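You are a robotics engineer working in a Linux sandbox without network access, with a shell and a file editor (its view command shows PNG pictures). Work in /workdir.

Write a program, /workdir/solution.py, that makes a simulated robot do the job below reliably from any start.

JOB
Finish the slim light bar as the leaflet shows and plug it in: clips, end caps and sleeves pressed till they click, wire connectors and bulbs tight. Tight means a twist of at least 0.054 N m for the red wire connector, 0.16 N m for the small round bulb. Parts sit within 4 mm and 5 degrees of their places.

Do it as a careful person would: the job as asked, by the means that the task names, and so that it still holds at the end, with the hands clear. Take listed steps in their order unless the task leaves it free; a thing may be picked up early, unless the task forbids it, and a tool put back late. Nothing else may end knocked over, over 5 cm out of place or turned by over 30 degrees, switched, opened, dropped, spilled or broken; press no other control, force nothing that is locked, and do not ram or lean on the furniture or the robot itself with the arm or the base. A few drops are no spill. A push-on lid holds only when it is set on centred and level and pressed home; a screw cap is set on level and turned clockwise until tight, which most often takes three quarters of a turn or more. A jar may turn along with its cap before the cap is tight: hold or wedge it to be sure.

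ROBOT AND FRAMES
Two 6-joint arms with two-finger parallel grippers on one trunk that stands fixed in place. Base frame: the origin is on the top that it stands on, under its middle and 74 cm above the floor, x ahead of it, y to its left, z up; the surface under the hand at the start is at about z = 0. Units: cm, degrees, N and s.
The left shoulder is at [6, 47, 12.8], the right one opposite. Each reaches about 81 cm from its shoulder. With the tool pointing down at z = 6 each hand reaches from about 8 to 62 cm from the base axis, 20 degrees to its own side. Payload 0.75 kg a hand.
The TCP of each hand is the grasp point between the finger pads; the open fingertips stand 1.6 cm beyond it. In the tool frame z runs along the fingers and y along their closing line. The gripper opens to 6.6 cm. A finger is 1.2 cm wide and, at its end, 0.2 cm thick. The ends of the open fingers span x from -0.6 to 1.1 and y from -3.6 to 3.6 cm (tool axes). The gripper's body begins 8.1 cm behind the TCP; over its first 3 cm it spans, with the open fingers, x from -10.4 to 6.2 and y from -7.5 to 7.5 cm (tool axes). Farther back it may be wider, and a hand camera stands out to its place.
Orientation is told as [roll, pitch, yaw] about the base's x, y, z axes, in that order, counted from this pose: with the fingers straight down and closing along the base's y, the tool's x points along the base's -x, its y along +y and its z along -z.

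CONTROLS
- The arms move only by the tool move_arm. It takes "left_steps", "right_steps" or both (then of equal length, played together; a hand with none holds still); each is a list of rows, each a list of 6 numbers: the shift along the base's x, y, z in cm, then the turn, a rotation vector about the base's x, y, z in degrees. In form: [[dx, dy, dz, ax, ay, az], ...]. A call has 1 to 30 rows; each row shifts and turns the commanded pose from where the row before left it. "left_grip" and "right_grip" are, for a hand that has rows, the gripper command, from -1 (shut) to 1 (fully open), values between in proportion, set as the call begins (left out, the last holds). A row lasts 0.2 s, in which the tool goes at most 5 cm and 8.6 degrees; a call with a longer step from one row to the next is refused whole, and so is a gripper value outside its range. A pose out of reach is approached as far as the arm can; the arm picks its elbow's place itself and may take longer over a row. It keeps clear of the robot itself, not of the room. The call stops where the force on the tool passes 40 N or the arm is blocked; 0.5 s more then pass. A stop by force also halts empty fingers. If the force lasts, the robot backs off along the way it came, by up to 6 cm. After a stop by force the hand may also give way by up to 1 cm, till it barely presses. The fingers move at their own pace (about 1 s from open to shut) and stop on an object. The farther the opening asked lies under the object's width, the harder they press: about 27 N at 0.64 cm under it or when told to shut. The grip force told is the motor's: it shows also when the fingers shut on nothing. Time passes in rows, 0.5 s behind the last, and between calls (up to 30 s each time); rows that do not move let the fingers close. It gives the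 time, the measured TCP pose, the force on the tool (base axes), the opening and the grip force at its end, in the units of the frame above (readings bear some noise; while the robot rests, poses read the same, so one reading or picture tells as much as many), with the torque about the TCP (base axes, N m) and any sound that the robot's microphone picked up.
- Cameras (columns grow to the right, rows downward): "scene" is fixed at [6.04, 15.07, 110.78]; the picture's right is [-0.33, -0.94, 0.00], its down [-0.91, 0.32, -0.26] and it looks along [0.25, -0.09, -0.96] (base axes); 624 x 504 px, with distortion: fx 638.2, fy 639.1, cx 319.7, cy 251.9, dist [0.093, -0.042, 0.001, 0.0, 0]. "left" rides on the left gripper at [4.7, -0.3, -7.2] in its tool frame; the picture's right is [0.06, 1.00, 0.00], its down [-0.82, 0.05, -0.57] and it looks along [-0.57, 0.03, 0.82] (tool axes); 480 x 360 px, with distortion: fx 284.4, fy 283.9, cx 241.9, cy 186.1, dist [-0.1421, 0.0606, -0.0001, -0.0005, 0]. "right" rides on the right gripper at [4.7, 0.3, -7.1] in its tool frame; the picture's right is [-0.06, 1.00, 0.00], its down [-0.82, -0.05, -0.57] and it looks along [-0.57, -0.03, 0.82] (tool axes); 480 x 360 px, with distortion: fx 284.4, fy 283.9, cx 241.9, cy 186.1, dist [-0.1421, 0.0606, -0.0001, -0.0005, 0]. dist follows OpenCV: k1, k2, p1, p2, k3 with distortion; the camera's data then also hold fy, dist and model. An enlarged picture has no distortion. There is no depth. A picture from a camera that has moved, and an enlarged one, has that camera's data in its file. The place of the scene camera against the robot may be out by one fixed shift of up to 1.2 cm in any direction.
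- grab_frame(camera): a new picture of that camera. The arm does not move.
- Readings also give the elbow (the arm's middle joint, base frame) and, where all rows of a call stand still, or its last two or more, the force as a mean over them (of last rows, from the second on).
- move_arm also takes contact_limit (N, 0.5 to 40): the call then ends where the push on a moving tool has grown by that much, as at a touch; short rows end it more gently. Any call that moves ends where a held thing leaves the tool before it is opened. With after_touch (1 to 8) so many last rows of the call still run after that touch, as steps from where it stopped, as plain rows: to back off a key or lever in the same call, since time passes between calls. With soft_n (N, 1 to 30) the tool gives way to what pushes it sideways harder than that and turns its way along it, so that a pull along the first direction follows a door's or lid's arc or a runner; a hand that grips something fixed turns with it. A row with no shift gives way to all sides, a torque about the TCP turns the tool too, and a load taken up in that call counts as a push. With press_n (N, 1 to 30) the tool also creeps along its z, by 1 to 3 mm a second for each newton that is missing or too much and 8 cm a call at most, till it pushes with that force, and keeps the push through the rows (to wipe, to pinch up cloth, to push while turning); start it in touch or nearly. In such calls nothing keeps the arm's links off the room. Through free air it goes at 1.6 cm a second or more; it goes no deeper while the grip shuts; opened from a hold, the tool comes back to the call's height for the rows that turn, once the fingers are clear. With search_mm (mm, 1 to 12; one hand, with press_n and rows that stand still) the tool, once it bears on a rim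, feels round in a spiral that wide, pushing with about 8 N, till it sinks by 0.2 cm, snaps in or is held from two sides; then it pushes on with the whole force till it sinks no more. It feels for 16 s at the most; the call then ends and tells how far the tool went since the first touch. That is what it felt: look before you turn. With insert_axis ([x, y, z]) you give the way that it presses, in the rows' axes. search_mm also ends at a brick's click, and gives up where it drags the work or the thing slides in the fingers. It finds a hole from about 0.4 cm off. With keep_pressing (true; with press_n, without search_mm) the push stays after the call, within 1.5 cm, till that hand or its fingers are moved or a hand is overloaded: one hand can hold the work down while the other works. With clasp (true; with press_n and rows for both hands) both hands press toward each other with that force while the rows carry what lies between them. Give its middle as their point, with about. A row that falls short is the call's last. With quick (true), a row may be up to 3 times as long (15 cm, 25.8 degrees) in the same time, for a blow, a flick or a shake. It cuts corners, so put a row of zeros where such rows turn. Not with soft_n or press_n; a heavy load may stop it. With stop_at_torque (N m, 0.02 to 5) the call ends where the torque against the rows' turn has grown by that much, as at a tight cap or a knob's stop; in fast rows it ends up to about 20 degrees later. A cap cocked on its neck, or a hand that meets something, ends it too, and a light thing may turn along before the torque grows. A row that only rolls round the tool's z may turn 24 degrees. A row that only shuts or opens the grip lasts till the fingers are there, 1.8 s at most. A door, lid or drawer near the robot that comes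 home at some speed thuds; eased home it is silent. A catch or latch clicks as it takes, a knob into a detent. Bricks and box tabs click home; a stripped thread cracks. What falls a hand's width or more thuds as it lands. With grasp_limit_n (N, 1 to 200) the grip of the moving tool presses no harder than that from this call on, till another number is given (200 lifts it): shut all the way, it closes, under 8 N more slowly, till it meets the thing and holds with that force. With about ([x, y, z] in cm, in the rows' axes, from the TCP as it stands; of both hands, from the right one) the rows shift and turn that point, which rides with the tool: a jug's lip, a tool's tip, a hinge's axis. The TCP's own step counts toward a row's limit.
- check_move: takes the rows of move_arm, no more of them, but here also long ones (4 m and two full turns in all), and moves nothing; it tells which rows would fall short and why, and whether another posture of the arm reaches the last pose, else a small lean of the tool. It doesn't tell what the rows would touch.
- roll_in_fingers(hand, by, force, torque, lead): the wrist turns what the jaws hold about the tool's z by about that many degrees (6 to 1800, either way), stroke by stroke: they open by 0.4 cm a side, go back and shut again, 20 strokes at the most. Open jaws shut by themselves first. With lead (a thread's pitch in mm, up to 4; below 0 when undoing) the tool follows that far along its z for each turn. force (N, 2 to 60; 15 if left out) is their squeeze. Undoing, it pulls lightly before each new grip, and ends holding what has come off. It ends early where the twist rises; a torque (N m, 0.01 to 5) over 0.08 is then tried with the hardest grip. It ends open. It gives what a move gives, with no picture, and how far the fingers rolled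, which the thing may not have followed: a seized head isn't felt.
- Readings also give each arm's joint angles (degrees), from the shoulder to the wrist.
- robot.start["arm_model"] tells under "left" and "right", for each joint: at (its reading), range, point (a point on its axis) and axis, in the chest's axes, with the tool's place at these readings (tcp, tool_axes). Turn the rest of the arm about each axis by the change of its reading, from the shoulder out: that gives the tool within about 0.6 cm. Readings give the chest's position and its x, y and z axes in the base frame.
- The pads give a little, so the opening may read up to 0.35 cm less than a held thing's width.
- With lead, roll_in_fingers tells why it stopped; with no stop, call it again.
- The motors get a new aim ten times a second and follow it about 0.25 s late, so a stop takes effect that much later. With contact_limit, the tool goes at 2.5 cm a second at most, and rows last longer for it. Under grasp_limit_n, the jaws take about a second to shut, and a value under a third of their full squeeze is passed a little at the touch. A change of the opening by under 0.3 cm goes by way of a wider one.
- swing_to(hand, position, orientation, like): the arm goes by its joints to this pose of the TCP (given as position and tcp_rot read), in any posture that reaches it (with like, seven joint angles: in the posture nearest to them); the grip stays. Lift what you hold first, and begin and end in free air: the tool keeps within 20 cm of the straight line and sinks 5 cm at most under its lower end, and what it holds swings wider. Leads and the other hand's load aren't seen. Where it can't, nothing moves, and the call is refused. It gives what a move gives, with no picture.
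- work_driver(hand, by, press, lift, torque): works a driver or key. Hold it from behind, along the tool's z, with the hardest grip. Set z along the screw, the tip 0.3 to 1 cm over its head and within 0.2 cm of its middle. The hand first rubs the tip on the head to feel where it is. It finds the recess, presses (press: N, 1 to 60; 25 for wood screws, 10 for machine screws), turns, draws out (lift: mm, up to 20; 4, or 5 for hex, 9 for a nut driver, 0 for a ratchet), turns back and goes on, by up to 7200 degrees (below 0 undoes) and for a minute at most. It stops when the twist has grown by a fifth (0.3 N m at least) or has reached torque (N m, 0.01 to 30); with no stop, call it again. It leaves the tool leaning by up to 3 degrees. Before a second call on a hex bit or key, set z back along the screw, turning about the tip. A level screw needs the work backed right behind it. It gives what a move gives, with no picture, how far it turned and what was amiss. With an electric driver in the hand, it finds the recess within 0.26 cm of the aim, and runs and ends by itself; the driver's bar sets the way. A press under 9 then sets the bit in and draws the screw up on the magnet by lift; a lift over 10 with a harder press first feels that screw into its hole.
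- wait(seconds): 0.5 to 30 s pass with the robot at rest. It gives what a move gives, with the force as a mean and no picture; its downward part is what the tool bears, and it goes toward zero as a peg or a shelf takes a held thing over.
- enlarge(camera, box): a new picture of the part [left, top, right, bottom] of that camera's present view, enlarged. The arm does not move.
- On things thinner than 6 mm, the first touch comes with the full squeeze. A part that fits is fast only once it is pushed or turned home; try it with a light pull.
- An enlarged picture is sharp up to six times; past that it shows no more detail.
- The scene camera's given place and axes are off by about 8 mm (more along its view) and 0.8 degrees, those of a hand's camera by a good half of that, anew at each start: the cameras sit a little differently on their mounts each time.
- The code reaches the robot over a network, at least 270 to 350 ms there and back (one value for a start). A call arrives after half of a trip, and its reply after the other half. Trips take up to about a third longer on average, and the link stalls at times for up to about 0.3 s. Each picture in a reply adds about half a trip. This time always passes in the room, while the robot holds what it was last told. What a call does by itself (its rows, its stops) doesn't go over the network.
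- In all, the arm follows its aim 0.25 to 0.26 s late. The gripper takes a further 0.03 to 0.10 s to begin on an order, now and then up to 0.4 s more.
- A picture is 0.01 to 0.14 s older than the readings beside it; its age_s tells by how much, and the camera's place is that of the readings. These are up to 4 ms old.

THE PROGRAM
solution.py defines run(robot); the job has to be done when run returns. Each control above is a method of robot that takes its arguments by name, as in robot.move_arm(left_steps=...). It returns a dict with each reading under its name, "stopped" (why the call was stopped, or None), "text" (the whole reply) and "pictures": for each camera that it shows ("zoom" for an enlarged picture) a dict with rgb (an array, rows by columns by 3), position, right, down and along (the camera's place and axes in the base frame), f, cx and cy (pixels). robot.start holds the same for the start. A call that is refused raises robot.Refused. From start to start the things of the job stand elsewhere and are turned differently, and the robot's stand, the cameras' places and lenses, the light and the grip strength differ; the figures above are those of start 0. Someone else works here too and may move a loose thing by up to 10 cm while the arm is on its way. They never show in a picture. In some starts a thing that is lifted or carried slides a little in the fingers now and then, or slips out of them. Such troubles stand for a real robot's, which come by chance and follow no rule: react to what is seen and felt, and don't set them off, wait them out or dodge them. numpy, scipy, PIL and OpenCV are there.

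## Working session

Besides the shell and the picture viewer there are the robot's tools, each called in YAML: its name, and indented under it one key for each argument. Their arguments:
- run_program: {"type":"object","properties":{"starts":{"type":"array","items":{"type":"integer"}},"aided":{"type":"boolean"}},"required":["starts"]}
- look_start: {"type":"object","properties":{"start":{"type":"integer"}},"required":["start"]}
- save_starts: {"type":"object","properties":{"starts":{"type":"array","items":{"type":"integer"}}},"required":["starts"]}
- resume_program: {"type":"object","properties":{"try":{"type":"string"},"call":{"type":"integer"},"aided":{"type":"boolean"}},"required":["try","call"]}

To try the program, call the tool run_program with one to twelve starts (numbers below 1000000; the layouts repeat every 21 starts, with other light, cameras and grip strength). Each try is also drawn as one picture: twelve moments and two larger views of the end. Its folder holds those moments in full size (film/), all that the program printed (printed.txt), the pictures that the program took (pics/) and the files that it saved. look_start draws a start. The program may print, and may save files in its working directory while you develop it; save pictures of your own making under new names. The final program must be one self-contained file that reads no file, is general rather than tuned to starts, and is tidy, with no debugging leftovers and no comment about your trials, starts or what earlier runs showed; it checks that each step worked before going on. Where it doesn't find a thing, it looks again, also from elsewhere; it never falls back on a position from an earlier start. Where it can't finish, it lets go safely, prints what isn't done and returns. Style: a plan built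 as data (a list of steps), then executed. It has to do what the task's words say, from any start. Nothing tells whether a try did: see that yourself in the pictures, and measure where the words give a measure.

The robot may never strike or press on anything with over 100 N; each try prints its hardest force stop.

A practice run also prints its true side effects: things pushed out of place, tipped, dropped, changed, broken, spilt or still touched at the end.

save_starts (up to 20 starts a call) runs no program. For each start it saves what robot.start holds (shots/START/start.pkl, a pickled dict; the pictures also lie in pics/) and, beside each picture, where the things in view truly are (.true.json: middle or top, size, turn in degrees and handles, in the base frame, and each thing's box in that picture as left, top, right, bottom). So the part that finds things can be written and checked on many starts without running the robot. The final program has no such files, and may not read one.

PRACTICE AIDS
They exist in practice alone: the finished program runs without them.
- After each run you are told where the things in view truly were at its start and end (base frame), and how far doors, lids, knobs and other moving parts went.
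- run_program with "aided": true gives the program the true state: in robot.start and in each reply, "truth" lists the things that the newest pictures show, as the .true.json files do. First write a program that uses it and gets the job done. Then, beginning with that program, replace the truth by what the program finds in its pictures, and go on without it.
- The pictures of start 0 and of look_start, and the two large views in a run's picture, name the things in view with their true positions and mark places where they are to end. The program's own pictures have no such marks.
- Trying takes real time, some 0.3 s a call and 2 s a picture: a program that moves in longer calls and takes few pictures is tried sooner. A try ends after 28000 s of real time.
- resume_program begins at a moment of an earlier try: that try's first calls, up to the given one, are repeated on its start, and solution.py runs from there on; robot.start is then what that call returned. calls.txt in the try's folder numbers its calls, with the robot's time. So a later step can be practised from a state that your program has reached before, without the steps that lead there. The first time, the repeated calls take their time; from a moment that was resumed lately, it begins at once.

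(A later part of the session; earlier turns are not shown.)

```bash
cd /workdir/dev; cat 50_arm.py
```

```text
# ---------------------------------------------------------------- an arm: kinematics, calibration, moves

class Trouble(Exception):
    """A step did not go as planned."""


class Linkage:
    """Joints: swivel, shoulder, elbow, forearm roll, wrist pitch, wrist roll."""
    LOWER = np.array([-170, -95, 17, -165, 8, -168])
    UPPER = np.array([170, 67, 170, 165, 123, 168])
    CRANK = 11.31  # the upper arm's line leads the shoulder's angle by this much

    def __init__(self, model, chest):
        points = np.array(model["point"], float) + chest
        self.shoulder = points[1]
        self.upper, self.fore = length(points[3] - points[1]), length(points[5] - points[3])
        self.hand = length(np.add(model["tcp"], chest) - points[5])

    def chain(self, q):
        """Elbow, wrist and the tool's pose."""
        swivel = turn_z(q[0])
        elbow = self.shoulder + swivel @ turn_y(q[1] + self.CRANK)[:, 2] * self.upper
        forearm = swivel @ turn_y(q[1] + q[2])
        wrist = elbow + forearm[:, 2] * self.fore
        axes = forearm @ turn_z(q[3]) @ turn_y(q[4]) @ turn_z(q[5])
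        return elbow, wrist, pose(wrist + axes[:, 2] * self.hand, axes)

    def tool(self, q):
        return self.chain(q)[2]

    def joints(self, tool):
        """The elbow-up posture; a pose out of reach gives the straight arm."""
        way = tool[:3, 3] - self.hand * tool[:3, 2] - self.shoulder
        cosine = (way @ way - self.upper ** 2 - self.fore ** 2) / (2 * self.upper * self.fore)
        bend = math.acos(np.clip(cosine, -1, 1))
        lean = math.atan2(length(way[:2]), way[2]) - math.atan2(self.fore * math.sin(bend),
                                                                 self.upper + self.fore * math.cos(bend))
        m = (turn_z(heading(way)) @ turn_y(math.degrees(lean + bend))).T @ tool[:3, :3]
        return np.array([heading(way), math.degrees(lean) - self.CRANK, math.degrees(bend) + self.CRANK,
                         heading(m[:, 2]), angle_between(m[:, 2], Z), heading((-m[2, 0], m[2, 1]))])

    def slopes(self, q):
        tool = self.tool(q)
        return np.column_stack([step_to(self.tool(q + step), tool) * 1e3 for step in np.eye(6) * 1e-3])

    def allows(self, q, spare=0):
        return bool(np.all(q > self.LOWER + spare) and np.all(q < self.UPPER - spare))


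def read_pose(reply, side):
    axes = Rotation.from_euler("xyz", reply[side + "_tcp_rot"], degrees=True).as_matrix() @ DOWN
    return pose(reply[side + "_position"], axes)


class Calibration:
    """Where the hand truly is in the bar's frame, learnt from pictures of the bar and the fingers.

    The unknowns are the joints' offsets, the camera's mount, the base's pose and the sag of two joints.
    """
    SPREAD = np.r_[0.6, 0.6, 0.7, 2, 2, 2, 0.45, 0.45, 0.45, 0.4, 0.4, 0.4, 2, 2, 0.2, 0.25, 0.25, 1, 0.3, 0.3]
    local = np.eye(4)  # what the last picture added to that; it holds near where that was taken

    def __init__(self, linkage, mount, base):
        self.linkage, self.told_mount, self.rough_base = linkage, mount, base
        self.x = np.zeros(len(self.SPREAD))
        self.covariance = np.diag(self.SPREAD ** 2)
        self.records = []

    def offsets(self, q, x):
        sag = np.sin(np.radians([q[1] + q[2], q[1] + q[2] + q[4]]))
        return x[:6] + (0, 0, x[18] * sag[0], 0, x[19] * sag[1], 0)

    def base(self, x=None):
        return self.local @ self.rough_base @ motion((self.x if x is None else x)[12:18])

    def mount(self, x=None):
        return self.told_mount @ motion((self.x if x is None else x)[6:12])

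    def tool(self, q, x=None):
        x = self.x if x is None else x
        return self.base(x) @ self.linkage.tool(q + self.offsets(q, x))

    def camera(self, q, x=None):
        """The camera's pose at these joint readings; with none, its pose in the tool's frame."""
        return self.mount(x) if q is None else self.tool(q, x) @ self.mount(x)

    def joints(self, tool):
        q = self.linkage.joints(inverse(self.base()) @ tool)
        return q - self.offsets(q - self.x[:6], self.x)

    def slopes(self, q):
        back = inverse(self.camera(q))
        return np.column_stack([six_of(back @ self.camera(q, self.x + step)) * 1e3
                                for step in np.eye(len(self.x)) * 1e-3])

    def doubt(self, q, floor=(0.05, 0.15)):
        """A basis for what the camera's pose may be off by, as a motion of the bar's frame."""
        slopes = self.slopes(q)
        spread = slopes @ self.covariance @ slopes.T + np.diag(np.repeat(floor, 3) ** 2)
        return adjoint(self.camera(q)) @ np.linalg.cholesky(spread)

    def learn(self, q, fit):
        """Takes in a fit that was made from the camera pose which this calibration gave."""
        camera = inverse(fit.frame) @ self.camera(q)
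        information = adjoint(camera).T @ fit.information @ adjoint(camera)
        floor = np.diag(np.repeat((0.015, 0.05), 3) ** 2)
        self.local = np.eye(4)
        spread = 2 * np.linalg.inv(information + 1e-4 * np.eye(6)) + floor
        self.records.append([q, camera, np.linalg.inv(np.linalg.cholesky(spread)), None])
        for _ in range(3):
            normal, pull = np.diag(self.SPREAD ** -2.0), -self.x / self.SPREAD ** 2
            for record in self.records:
                q, camera, scale, slopes = record
                if slopes is None or len(self.records) < 8:
                    slopes = record[3] = scale @ self.slopes(q)
                miss = scale @ six_of(inverse(self.camera(q)) @ camera)
                trust = 1 / (1 + miss @ miss / 20)
                normal, pull = normal + trust * slopes.T @ slopes, pull + trust * slopes.T @ miss
            self.covariance = np.linalg.inv(normal)
            self.x = self.x + self.covariance @ pull

    def anchor(self, q, fit):
        """Learns from a fit of the bar, and goes wholly by it from now on."""
        camera = inverse(fit.frame) @ self.camera(q)
        self.learn(q, fit)
        self.local = camera @ inverse(self.camera(q))


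class Arm:
    """Moves one arm by its joints.

    The joints are soft and rub, so each comes to rest short of its command. That is fed forward, and
    what is still missed corrects the estimate of the commanded pose, which the robot does not tell.
    """
    OPEN = 6.6
    GIVE = np.array([0.3, 0.43, 0.21, 2.0, 1.2, 2.0])  # degrees that each joint yields to 1 N m
    LEARNING = np.array([0.6, 0.6, 0.6, 0.4, 0.4, 0.4])

    def __init__(self, robot, side):
        self.robot, self.side = robot, side
        self.sign = 1 if side == "left" else -1
        self.linkage = Linkage(robot.start["arm_model"][side], np.array(robot.start["chest position"]))
        self.told_mount = inverse(read_pose(robot.start, side)) @ Picture(robot.start["pictures"][side]).told
        self.calibration = None
        self.tints = None
        self.part, self.hold = None, None  # what the fingers hold, and its pose in the tool's frame
        self.clearness = 0  # how well the last picture showed that
        self.clicked = False
        self.take(robot.start)
        self.find_aim()

    def take(self, reply):
        self.q = self.linkage.joints(read_pose(reply, self.side))
        self.gap = reply[self.side + "_finger_gap"]
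        self.force = np.array(reply.get(self.side + "_mean force", reply[self.side + "_force"]))
        self.reply = self.listen(reply)

    def listen(self, reply):
        self.clicked |= any(word in str(reply.get("heard")) for word in ("snap", "click"))
        return reply

    @property
    def tool(self):
        return self.calibration.tool(self.q)

    @property
    def held(self):
        return self.tool @ self.hold

    def joints(self, tool):
        return self.calibration.joints(tool)

    def sag(self, q):
        """How far the joints' commands lie from their readings to bear the arm's weight."""
        angles = np.radians([q[1] + Linkage.CRANK, q[1] + q[2], q[3], q[4]])
        (upper, fore, roll, pitch), (_, fore_up, roll_up, pitch_up) = np.sin(angles), np.cos(angles)
        return np.array([0, -1.1 * upper - 0.68 * fore, -0.34 * fore, 2 * fore * roll * pitch,
                         -fore_up * pitch - fore * roll_up * pitch_up, 0])

    def play(self, q):
        """How far friction keeps each joint behind its command."""
        return np.array([0.13, 0.76 + 0.63 * math.sin(math.radians(q[1] + Linkage.CRANK)), 0.39, 0.1, 0.17, 0.22])

    def strain(self, q, force, at=0):
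        """How far the joints yield when the hand pushes with this force, so far back from the TCP."""
        slopes = self.linkage.slopes(q)
        lever = slopes[:3] + np.cross(np.radians(slopes[3:].T), -at * self.linkage.tool(q)[:3, 2]).T
        return self.GIVE * np.degrees(force @ lever) / 100

    def find_aim(self):
        """Reckons the commanded pose from the motors' load."""
        self.aim = self.linkage.tool(self.q + self.sag(self.q) + self.strain(self.q, -self.force, self.linkage.hand))

    def send(self, rows, gap=None, **options):
        if gap is not None:
            options[self.side + "_grip"] = float(np.clip(2 * gap / self.OPEN - 1, -1, 1))
        self.take(self.robot.move_arm(**{self.side + "_steps": np.array(rows, float).tolist()}, **options))
        if self.reply["stopped"]:
            self.find_aim()
            raise Trouble("the arm was stopped: " + self.reply["stopped"])

    def command(self, aims, **options):
        """Sends these joint commands, one to a row where they lie near enough."""
        rows = []
        for q in aims:
            aim = self.linkage.tool(q)
            row = step_to(aim, self.aim)
            count = math.ceil(max(length(row[:3]) / 4.9, length(row[3:]) / 8.5, 1))
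            rows += [row / count] * count
            self.aim = aim
        for first in range(0, len(rows), 30):
            self.send(rows[first:first + 30], **options)

    def leading(self, path):
        """The joint commands for a path of joint readings, after one that takes up the play."""
        aims, run = [], np.zeros(6)
        for before, q in zip([self.q, *path], path):
            run = np.where((q - before) * run >= 0, run + q - before, q - before)
            lead = self.sag(q) + np.clip(run / 0.03, -1, 1) * self.play(q)
            aims += [q + lead] if aims else [before + lead, q + lead]
        return aims

    def follow(self, path, **options):
        """Goes through these joint readings. At the end the joints are unloaded, so that they do not creep on."""
        aims, end = self.leading(path), path[-1]
        self.command(aims + aims[-1:] * 2 + [end + self.sag(end)], **options)
        miss = step_to(self.linkage.tool(end + self.LEARNING * np.clip(self.q - end, -1, 1)), self.linkage.tool(end))
        self.aim = turned(shifted(self.aim, miss[:3]), miss[3:])
        LOG("   follow", step_to(self.tool, self.calibration.tool(end)) if self.calibration else "", self.force)

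    def push(self, tool, force):
        """Sinks toward a pose, pushes down there with a force, and lets up."""
        end = self.joints(tool)
        aims = self.leading(self.line(tool, 0.25))
        pushing = aims[-1] + self.strain(end, -force * Z)
        aims += list(np.linspace(aims[-1], pushing, 2 + int(force / 4))[1:]) + [pushing] * 2
        with suppress(Trouble):  # friction counts toward the force limit, so a firm push may end in a stop
            self.command(aims + [end + self.sag(end)])

    def roll(self, tool, end, force=0):
        """Turns the wrist to this reading with the hand at this pose, pushing down with a force."""
        q = self.joints(tool)
        q = q + self.sag(q) + self.strain(q, -force * Z)
        angles = np.linspace(self.q[5], end, math.ceil(abs(end - self.q[5]) / 8.4) + 1)
        self.command([np.r_[q[:5], angle] for angle in angles])

    def twist(self):
        """The mean torque against a clockwise turn."""
        self.take(self.robot.wait(seconds=2))
        return -np.array(self.reply[self.side + "_ft_torque"]) @ self.linkage.tool(self.q)[:3, 2]

    def line(self, tool, step=1.5, start=None):
        """Joint readings along a straight line, from the present pose unless another is given."""
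        start = self.tool if start is None else start
        way = step_to(tool, start)
        count = math.ceil(max(length(way[:3]) / step, length(way[3:]) / 8, 1))
        return [self.joints(turned(shifted(start, way[:3] * k / count), way[3:] * k / count))
                for k in range(1, count + 1)]

    def grip(self, gap, **options):
        self.send([np.zeros(6)], gap, **options)

    def look(self):
        """A picture from the hand's camera."""
        picture = Picture(self.listen(self.robot.grab_frame(camera=self.side))["pictures"][self.side])
        picture.q, picture.tints = self.q, self.tints
        if self.calibration:
            picture.camera = self.calibration.camera(self.q)
            picture.screens = moved(fingers(self.gap) + self.load(), inverse(self.calibration.mount()))
        return picture

    def load(self):
        """A model of what the fingers hold, in the tool's frame."""
        return moved(self.part.kind.model, self.hold) if self.part else []

    def points(self):
        points = hand_points(round(self.gap, 1))
        return np.vstack([points, carry(self.hold, self.part.kind.points)]) if self.part else points
```

```bash
cd /workdir/dev; cat 70_job.py
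```

```text
# ---------------------------------------------------------------- looking and getting about

BAR = placed(BOARD + FRAME + CHANNEL)
VIEWS = [(44, 32, 34, 60), (40, 32, 30, 30), (40, 24, 34, 0), (36, 20, 34, -135), (36, 20, 30, -165), (32, 24, 34, -180)]
PARK = (20, 45, 24, 0)


def view_pose(arm, x, y, z, yaw):
    """A pose with the fingers down, in the robot's base; mirrored for the right arm."""
    return pose((x, arm.sign * y, z), turn_z(arm.sign * yaw) @ DOWN)


class Observer:
    """Keeps track of the bar, the hands and the parts."""

    def __init__(self, robot):
        self.arms = [Arm(robot, side) for side in ("left", "right")]
        self.table = None

    def swing(self, arm, view):
        arm.follow(eased(arm.q, arm.linkage.joints(view_pose(arm, *view)), arm.linkage))

    def survey(self):
        """Looks over the table with both hands, finds the bar and learns where each hand truly is."""
        sets = {}
        self.swing(self.arms[0], PARK)
        for arm in self.arms[::-1]:
            sets[arm] = []
            for view in VIEWS:
                self.swing(arm, view)
                sets[arm].append(arm.look())
            if arm is self.arms[1]:
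                self.swing(arm, PARK)
        pictures = [picture for own in sets.values() for picture in own]
        base = inverse(rough_bar(pictures))
        for arm, own in sets.items():
            self.calibrate(arm, own, base)
        self.table = Table(self.arms[0].calibration.base(), [arm.linkage.shoulder for arm in self.arms])
        self.table.find_leaflet(pictures)
        self.table.find_clutter(pictures)
        for kind in KINDS:
            self.table.find(kind, pictures)
        LOG("survey", PARTS(self))

    def calibrate(self, arm, pictures, base):
        known = arm.calibration = Calibration(arm.linkage, arm.told_mount, base)
        known.learn(None, fit_model([(picture, known.mount()) for picture in pictures], finger_outline(arm.gap),
                                    np.eye(4), known.doubt(None)))
        for picture in pictures:
            picture.screens = moved(fingers(arm.gap), inverse(known.mount()))
        for picture in sorted(pictures, key=lambda p: -Outline(p, BAR, inverse(known.camera(p.q))).weights.sum()):
            fit = fit_model([(picture, known.camera(picture.q))], BAR, np.eye(4), known.doubt(picture.q))
            LOG("   bar %.2f/%.0f/%.1f" % (fit.quality, fit.support, fit.strain))
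            if fit.quality > 0.5 and fit.support > 40 and (fit.strain < 2.5 or len(known.records) < 3):
                known.learn(picture.q, fit)
        if len(known.records) < 3:
            raise Trouble("the bar was not found")
        for picture in pictures:
            picture.camera = known.camera(picture.q)
        arm.tints = surface_tints(pictures)
        for picture in pictures:
            picture.tints = arm.tints

    def observe(self, arm):
        """A picture. What it shows of the bar goes into the calibration and sets the camera's pose."""
        picture = arm.look()
        known, things, sights = arm.calibration, self.table.things(), [(picture, picture.camera)]
        fit = fit_model(sights, BAR, np.eye(4), known.doubt(arm.q, (0.08, 0.2)), things, count=0)
        if fit.quality < 0.6:
            wide = fit_model(sights, BAR, np.eye(4), known.doubt(arm.q, (0.3, 0.5)), things, count=2)
            LOG("   bar narrow %.2f wide %.2f" % (fit.quality, wide.quality))
            fit = wide if wide.quality > fit.quality + 0.1 else fit
        LOG("   bar %.2f/%.0f/%.1f" % (fit.quality, fit.support, fit.strain),
            step_to(inverse(fit.frame) @ arm.tool, arm.tool))
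        SHOW("bar", picture, BAR, inverse(picture.camera) @ fit.frame, things)
        if fit.quality > 0.45 and fit.support > 40:
            known.anchor(arm.q, fit)
            picture.camera = known.camera(arm.q)
        return picture

    def park(self, arm):
        parked = arm.calibration.base() @ view_pose(arm, *PARK)
        if length(arm.tool[:3, 3] - parked[:3, 3]) > 8:
            arm.follow(way_to(arm, Relief(self.table.model()), parked))

    def travel(self, arm, goal, gap=None):
        for other in self.arms:
            other.calibration.local = np.eye(4)
            if other is not arm:
                self.park(other)
        arm.follow(way_to(arm, Relief(self.table.model()), goal), gap=gap)

    def sight(self, arm, part):
        """Finds a loose part anew in a close picture."""
        picture = self.observe(arm)
        seen = self.table.judge(part.kind, [picture], self.table.model([part])[1:], part.frame)
        LOG("   sight %.2f" % seen.trust, step_to(seen.frame, part.frame), TRUTH(self, part, seen.frame))
        SHOW("sight", picture, part.kind.model, inverse(picture.camera) @ seen.frame)
        if seen.trust < 0.4:
            part.state = "lost"
            raise Trouble(f"the {part.kind.name} is not where it was")
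        part.frame, part.trust = seen.frame, seen.trust

    def feel(self, arm):
        """Measures how the held part lies in the fingers, where it may have slid or turned."""
        picture, kind, mount = self.observe(arm), arm.part.kind, arm.calibration.mount()
        picture.screens = moved(fingers(arm.gap), inverse(mount))
        around = moved(self.table.model(), inverse(arm.tool))

        def fitted(guess, spread, count):
            return fit_model([(picture, mount)], kind.model, guess, adjoint(inverse(guess)) @ np.diag(spread),
                             around, count=count)
        slight = (0.12, 0.04, 0.12, 1, 2, 1)
        fit = fitted(arm.hold, slight, 0)
        if fit.quality < arm.clearness - 0.07:
            wide = fitted(arm.hold, (0.5, 0.05, 0.5, 2, 10, 2), 3)
            LOG("   feel narrow %.2f wide %.2f" % (fit.quality, wide.quality), step_to(wide.frame, arm.hold))
            if wide.quality > fit.quality + 0.06:
                fit = fitted(wide.frame, slight, 0)
        LOG("   feel %.2f/%.0f/%.1f" % (fit.quality, fit.support, fit.strain), step_to(fit.frame, arm.hold),
            TRUTH(self, arm.part, arm.tool @ fit.frame))
        SHOW("feel", picture, kind.model, inverse(mount) @ fit.frame, moved(around, inverse(fit.frame)))
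        if fit.quality < 0.3:
            raise Trouble(f"the {kind.name} is not seen in the fingers")
        arm.hold, arm.clearness = fit.frame, fit.quality

    def look_around(self, place):
        """Pictures of a place from a few sides."""
        relief, pictures = Relief(self.table.model()), []
        views = [(arm, pose(place, turn_z(yaw) @ turn_y(lean) @ DOWN) @ pose((3.6, 0, -18)))
                 for arm in self.arms for yaw in range(0, 360, 30) for lean in (-30, -15, 0, 15, 30)]
        costs = [effort(arm, relief, shifted(tool, -3 * Z), Arm.OPEN, 4) for arm, tool in views]
        arm = views[np.argmin(costs)][0]
        for index in np.argsort(costs):
            eye = (views[index][1] @ arm.calibration.mount())[:3, 3]
            if (views[index][0] is arm and costs[index] < 20 and len(pictures) < 3
                    and all(length(eye - picture.camera[:3, 3]) > 8 for picture in pictures)):
                self.travel(arm, views[index][1], Arm.OPEN)
                pictures.append(self.observe(arm))
        return pictures

    def look_over(self):
        """New pictures of the whole table."""
        pictures = []
        for arm, view in product(self.arms, VIEWS):
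            self.travel(arm, arm.calibration.base() @ view_pose(arm, *view), Arm.OPEN)
            pictures.append(self.observe(arm))
        return pictures

    def seek(self, kind):
        """Looks for the missing parts of a kind: around where they last were, then everywhere."""
        table = self.table
        lost = table.of(kind, "lost")
        table.parts = [part for part in table.parts if part not in lost]
        for part in lost:
            table.find(kind, self.look_around(part.middle * (1, 1, 0)))
            LOG("seek near", [(p.middle, round(p.trust, 2)) for p in table.last])
        if table.missing(kind) and (lost or not table.of(kind, "loose")):
            table.find(kind, self.look_over())
            LOG("seek all", [(p.middle, round(p.trust, 2)) for p in table.last])


# ---------------------------------------------------------------- handling the parts

class Worker(Observer):
    def stations(self, relief):
        """Clear, level spots between the arms, the best first."""
        table = self.table
        spots = carry(table.base, list(product(np.arange(11, 32, 1.5), np.arange(-12, 13, 1.5), [0])))
        spots[:, 2] = table.floors.height(spots)
        level = np.all([table.floors.height(spots + 2.2 * turn_z(a)[:, 0]) == spots[:, 2] for a in range(0, 360, 45)], 0)
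        room = sum(relief.height(spots, margin) <= spots[:, 2] + 1 for margin in (3, 4, 5, 6.5, 8))
        cost = np.linalg.norm(spots - carry(table.base, (21, 0, 0)), axis=1) / 5 - room
        return [spots[i] for i in np.argsort(cost) if level[i] and room[i]]

    def route(self, part, step):
        """The first carry toward a part's place. Where that pays, the part is put down on the way: turned, or stood up."""
        kind, relief = part.kind, Relief(self.table.model([part]))
        start = Stop(relief, spins(kind, part.frame))
        onward = [(Stop(relief, spins(kind, pose(step.place)), step.entry + 1), None)]
        best = best_carry(self.arms, kind, start, onward)
        spots = self.stations(relief)[:1] if kind not in (COVER, PLUG) else []
        upright = [kind.resting(*spot, yaw) for spot in spots for yaw in range(0, 180, 30 if kind.turns else 180)]
        spots = spots or [(*part.middle[:2], self.table.floors.height(part.middle))] * (kind is PLUG)
        rest = np.argmax([abs(turn(rest)[2] @ part.frame[2, :3]) for rest in kind.rests])
        as_it_lies = [kind.resting(*spot, yaw, rest) for spot in spots for yaw in range(0, 360, 30)]
        for frames, enough in ((upright, 8), (as_it_lies, 25)):
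            if best.cost > enough:
                stops = [Stop(relief, spins(kind, frame)) for frame in frames]
                carries = [best_carry(self.arms, kind, stop, onward, best.cost) for stop in stops]
                onward += [(stop, after) for stop, after in zip(stops, carries) if after.arm]
                best = best_carry(self.arms, kind, start, onward)
        return best

    def pick(self, part, plan):
        arm, grasp = plan.arm, plan.grasp
        part.frame = plan.start
        self.travel(arm, within_reach(arm, backed(part.frame @ grasp.frame, 8)), Arm.OPEN)
        self.sight(arm, part)
        top = carry(part.frame, part.kind.points)[:, 2].max()
        tool = part.frame @ grasp.frame
        above = (top + 0.9 - carry(tool, FINGER[:4])[:, 2].min()) / -tool[2, 2]
        arm.follow(arm.line(backed(tool, above)))
        self.sight(arm, part)
        tool = part.frame @ grasp.frame
        part.state = "lost"  # till the fingers have it
        arm.follow(arm.line(backed(tool, above - 0.5), 0.2), gap=grasp.opening)
        arm.follow(arm.line(tool, 0.5))
        arm.grip(0, grasp_limit_n=200)
        LOG("   gripped", arm.gap, arm.reply[arm.side + "_grasp_force"], step_to(arm.tool, tool))
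        if not -0.45 < arm.gap - grasp.width < 0.25:
            raise Trouble(f"the fingers missed the {part.kind.name}")
        hold = inverse(arm.tool) @ part.frame
        arm.part, arm.hold, arm.clearness = part, shifted(hold, -carry(hold, part.kind.middle)[1] * Y), 1
        part.state = "held"
        arm.follow(arm.line(shifted(arm.tool, 3 * Z)))
        self.feel(arm)

    def poise(self, arm, goals, height):
        """Brings the held part to stand so high over the easiest of these poses, and gives that pose."""
        cost, goal = Stop(Relief(self.table.model()), goals, height + 0.5).easiest(arm, Grasp(inverse(arm.hold), arm.gap))
        LOG("poise", round(cost, 1), six_of(goal))
        if cost == math.inf:
            raise Trouble(f"the {arm.part.kind.name} lies badly in the fingers")
        self.travel(arm, shifted(goal, (height + 2) * Z) @ inverse(arm.hold))
        for extra in (0.8, 0):
            self.feel(arm)
            arm.follow(arm.line(shifted(goal, (height + extra) * Z) @ inverse(arm.hold), 0.5))
        self.feel(arm)
        return goal

    def release(self, arm, state):
        part = arm.part
        part.frame, part.state, arm.part = arm.held, state, None
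        self.let_go(arm)

    def let_go(self, arm):
        arm.grip(min(arm.gap + 1.2, Arm.OPEN))
        arm.follow(arm.line(backed(arm.tool, 4)))

    def put_down(self, arm, goals):
        part, goal = arm.part, self.poise(arm, goals, 0.5)
        arm.push(shifted(goal, -0.1 * Z) @ inverse(arm.hold), 1)
        LOG("   put down", step_to(arm.held, goal), TRUTH(self, part, arm.held))
        self.release(arm, "loose")
        part.frame[2, 3] = goal[2, 3]

    def fetch(self, step):
        """Picks up the part that is most easily brought to the step's place, and gives the arm that holds it."""
        kind = step.kind
        self.seek(kind)
        for _ in range(4):
            routes = {part: self.route(part, step) for part in self.table.of(kind, "loose")}
            if not routes:
                raise Trouble(f"no {kind.name} was found")
            part = min(routes, key=lambda part: routes[part].cost)
            first = routes[part]
            LOG("route", kind.name, part.middle, ROUTE(first))
            if not first.arm:
                break
            self.pick(part, first)
            if not first.after:
                return first.arm
            self.put_down(first.arm, spins(kind, first.end))
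        raise Trouble(f"no way was found to bring the {kind.name} to its place")

    def press_home(self, arm, step, goal):
        """Sinks the part bit by bit and pushes harder only when it stalls. Tells whether it got home."""
        level, arm.clicked = 0, False
        for _ in range(20):
            before = arm.held[2, 3] - goal[2, 3]
            stride = np.clip(before, 0.15, 0.9 if before > 2.5 else 0.55)
            arm.push(shifted(goal, (before - stride) * Z) @ inverse(arm.hold), step.pushes[level])
            LOG("push", step.pushes[level], step_to(arm.held, goal), arm.force, arm.clicked)
            if step.clicks and arm.clicked:
                return True
            self.feel(arm)
            miss = step_to(arm.held, goal)
            LOG("felt", miss)
            if length(miss[:2]) > 0.7 or length(miss[3:5]) > 8:
                return False
            if miss[2] < 0.15 and level and not step.clicks:
                return True
            if before - miss[2] < 0.15 or miss[2] < 0.15:
                level += 1
                on_rim = miss[2] > max(step.entry - 0.25, 0.35)
                if level == len(step.pushes) or on_rim and step.pushes[level] > 9:
                    return False
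        return False

    def insert(self, arm, step):
        for _ in range(3):
            goal = self.poise(arm, spins(step.kind, pose(step.place)), step.entry + 0.3)
            LOG("poised", step_to(arm.held, goal), arm.q)
            if self.press_home(arm, step, goal):
                part = arm.part
                self.release(arm, "fitted")
                part.frame = goal
                return part
            arm.follow(arm.line(shifted(goal, (step.entry + 1.5) * Z) @ inverse(arm.hold), 0.5))
            self.feel(arm)
        raise Trouble(f"the {step.kind.name} did not go home")

    def tighten(self, part, step):
        """Screws the part down, stroke by stroke, till it bears half as much again as the twist asked for."""
        thread, (_, touch, width, depth) = step.thread, step.kind.grips[0]
        opening = min(width + 1, Arm.OPEN)

        def grasp_pose(arm, angle):
            tool = pose(step.place + touch + (depth - thread.pitch * min(angle / 360, 2)) * Z, DOWN)
            return turned(tool, Z * (arm.joints(tool)[5] + STROKE))
        arm = min(self.arms, key=lambda arm: max(65 - arm.joints(grasp_pose(arm, 0))[2], 0)
                  + length(arm.tool[:3, 3] - step.place) / 20)
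        self.travel(arm, backed(grasp_pose(arm, 0), 4.5), opening)
        self.observe(arm)
        arm.follow(arm.line(backed(grasp_pose(arm, 0), 2.8), 0.5))
        self.observe(arm)
        angle = 0
        while angle < 1200:
            tool = grasp_pose(arm, angle)
            if angle:
                arm.grip(opening)
                arm.roll(tool, -STROKE)
            arm.follow(arm.line(tool, 0.5))
            arm.roll(tool, 10 - STROKE)
            friction = arm.twist()
            arm.grip(0, grasp_limit_n=thread.squeeze)
            LOG("grip", arm.gap, arm.reply[arm.side + "_grasp_force"], round(friction, 3), step_to(arm.tool, tool)[:3], TRUTH(self, part, part.frame))
            if abs(arm.gap - width) > 0.4:
                break
            while arm.q[5] < STROKE - 20 and arm.gap > width - 0.4:
                before = arm.q[5]
                arm.roll(grasp_pose(arm, angle), before + 33, 7)
                angle += max(arm.q[5] - before, 10)
                twist = arm.twist() - friction
                LOG("   twist", round(angle), round(twist, 3), arm.gap, step_to(arm.tool, tool)[:3])
                if twist > 1.5 * thread.torque:
                    part.frame = pose(np.subtract(step.place, 2 * thread.pitch * Z))
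                    return self.let_go(arm)
        part.state = "lost"
        raise Trouble(f"the {step.kind.name} did not get tight")

    def set_aside(self, arm):
        """Lays the held part down where there is room."""
        kind, spots = arm.part.kind, self.stations(Relief(self.table.model()))[:3]
        arm.follow(arm.line(shifted(arm.tool, 2 * Z)))
        self.put_down(arm, [frame for spot in spots for yaw in range(0, 360, 30)
                            for frame in spins(kind, kind.resting(*spot, yaw))[:2]])

    def recover(self):
        """Frees the hands after a mishap."""
        for arm in self.arms:
            if arm.part and arm.gap > 0.5:
                with suppress(Trouble):
                    self.set_aside(arm)
            with suppress(Trouble):
                if arm.part:
                    self.release(arm, "lost")
                elif arm.tool[2, 3] < 16:
                    self.let_go(arm)

    def perform(self, step):
        for tries_left in range(7, -1, -1):
            try:
                part = self.insert(self.fetch(step), step)
                if step.thread:
                    self.tighten(part, step)
                return
            except Trouble as trouble:
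                LOG("TROUBLE", trouble)
                self.recover()
                if not tries_left:
                    raise


STROKE = 120  # the wrist turns this far to either side
```

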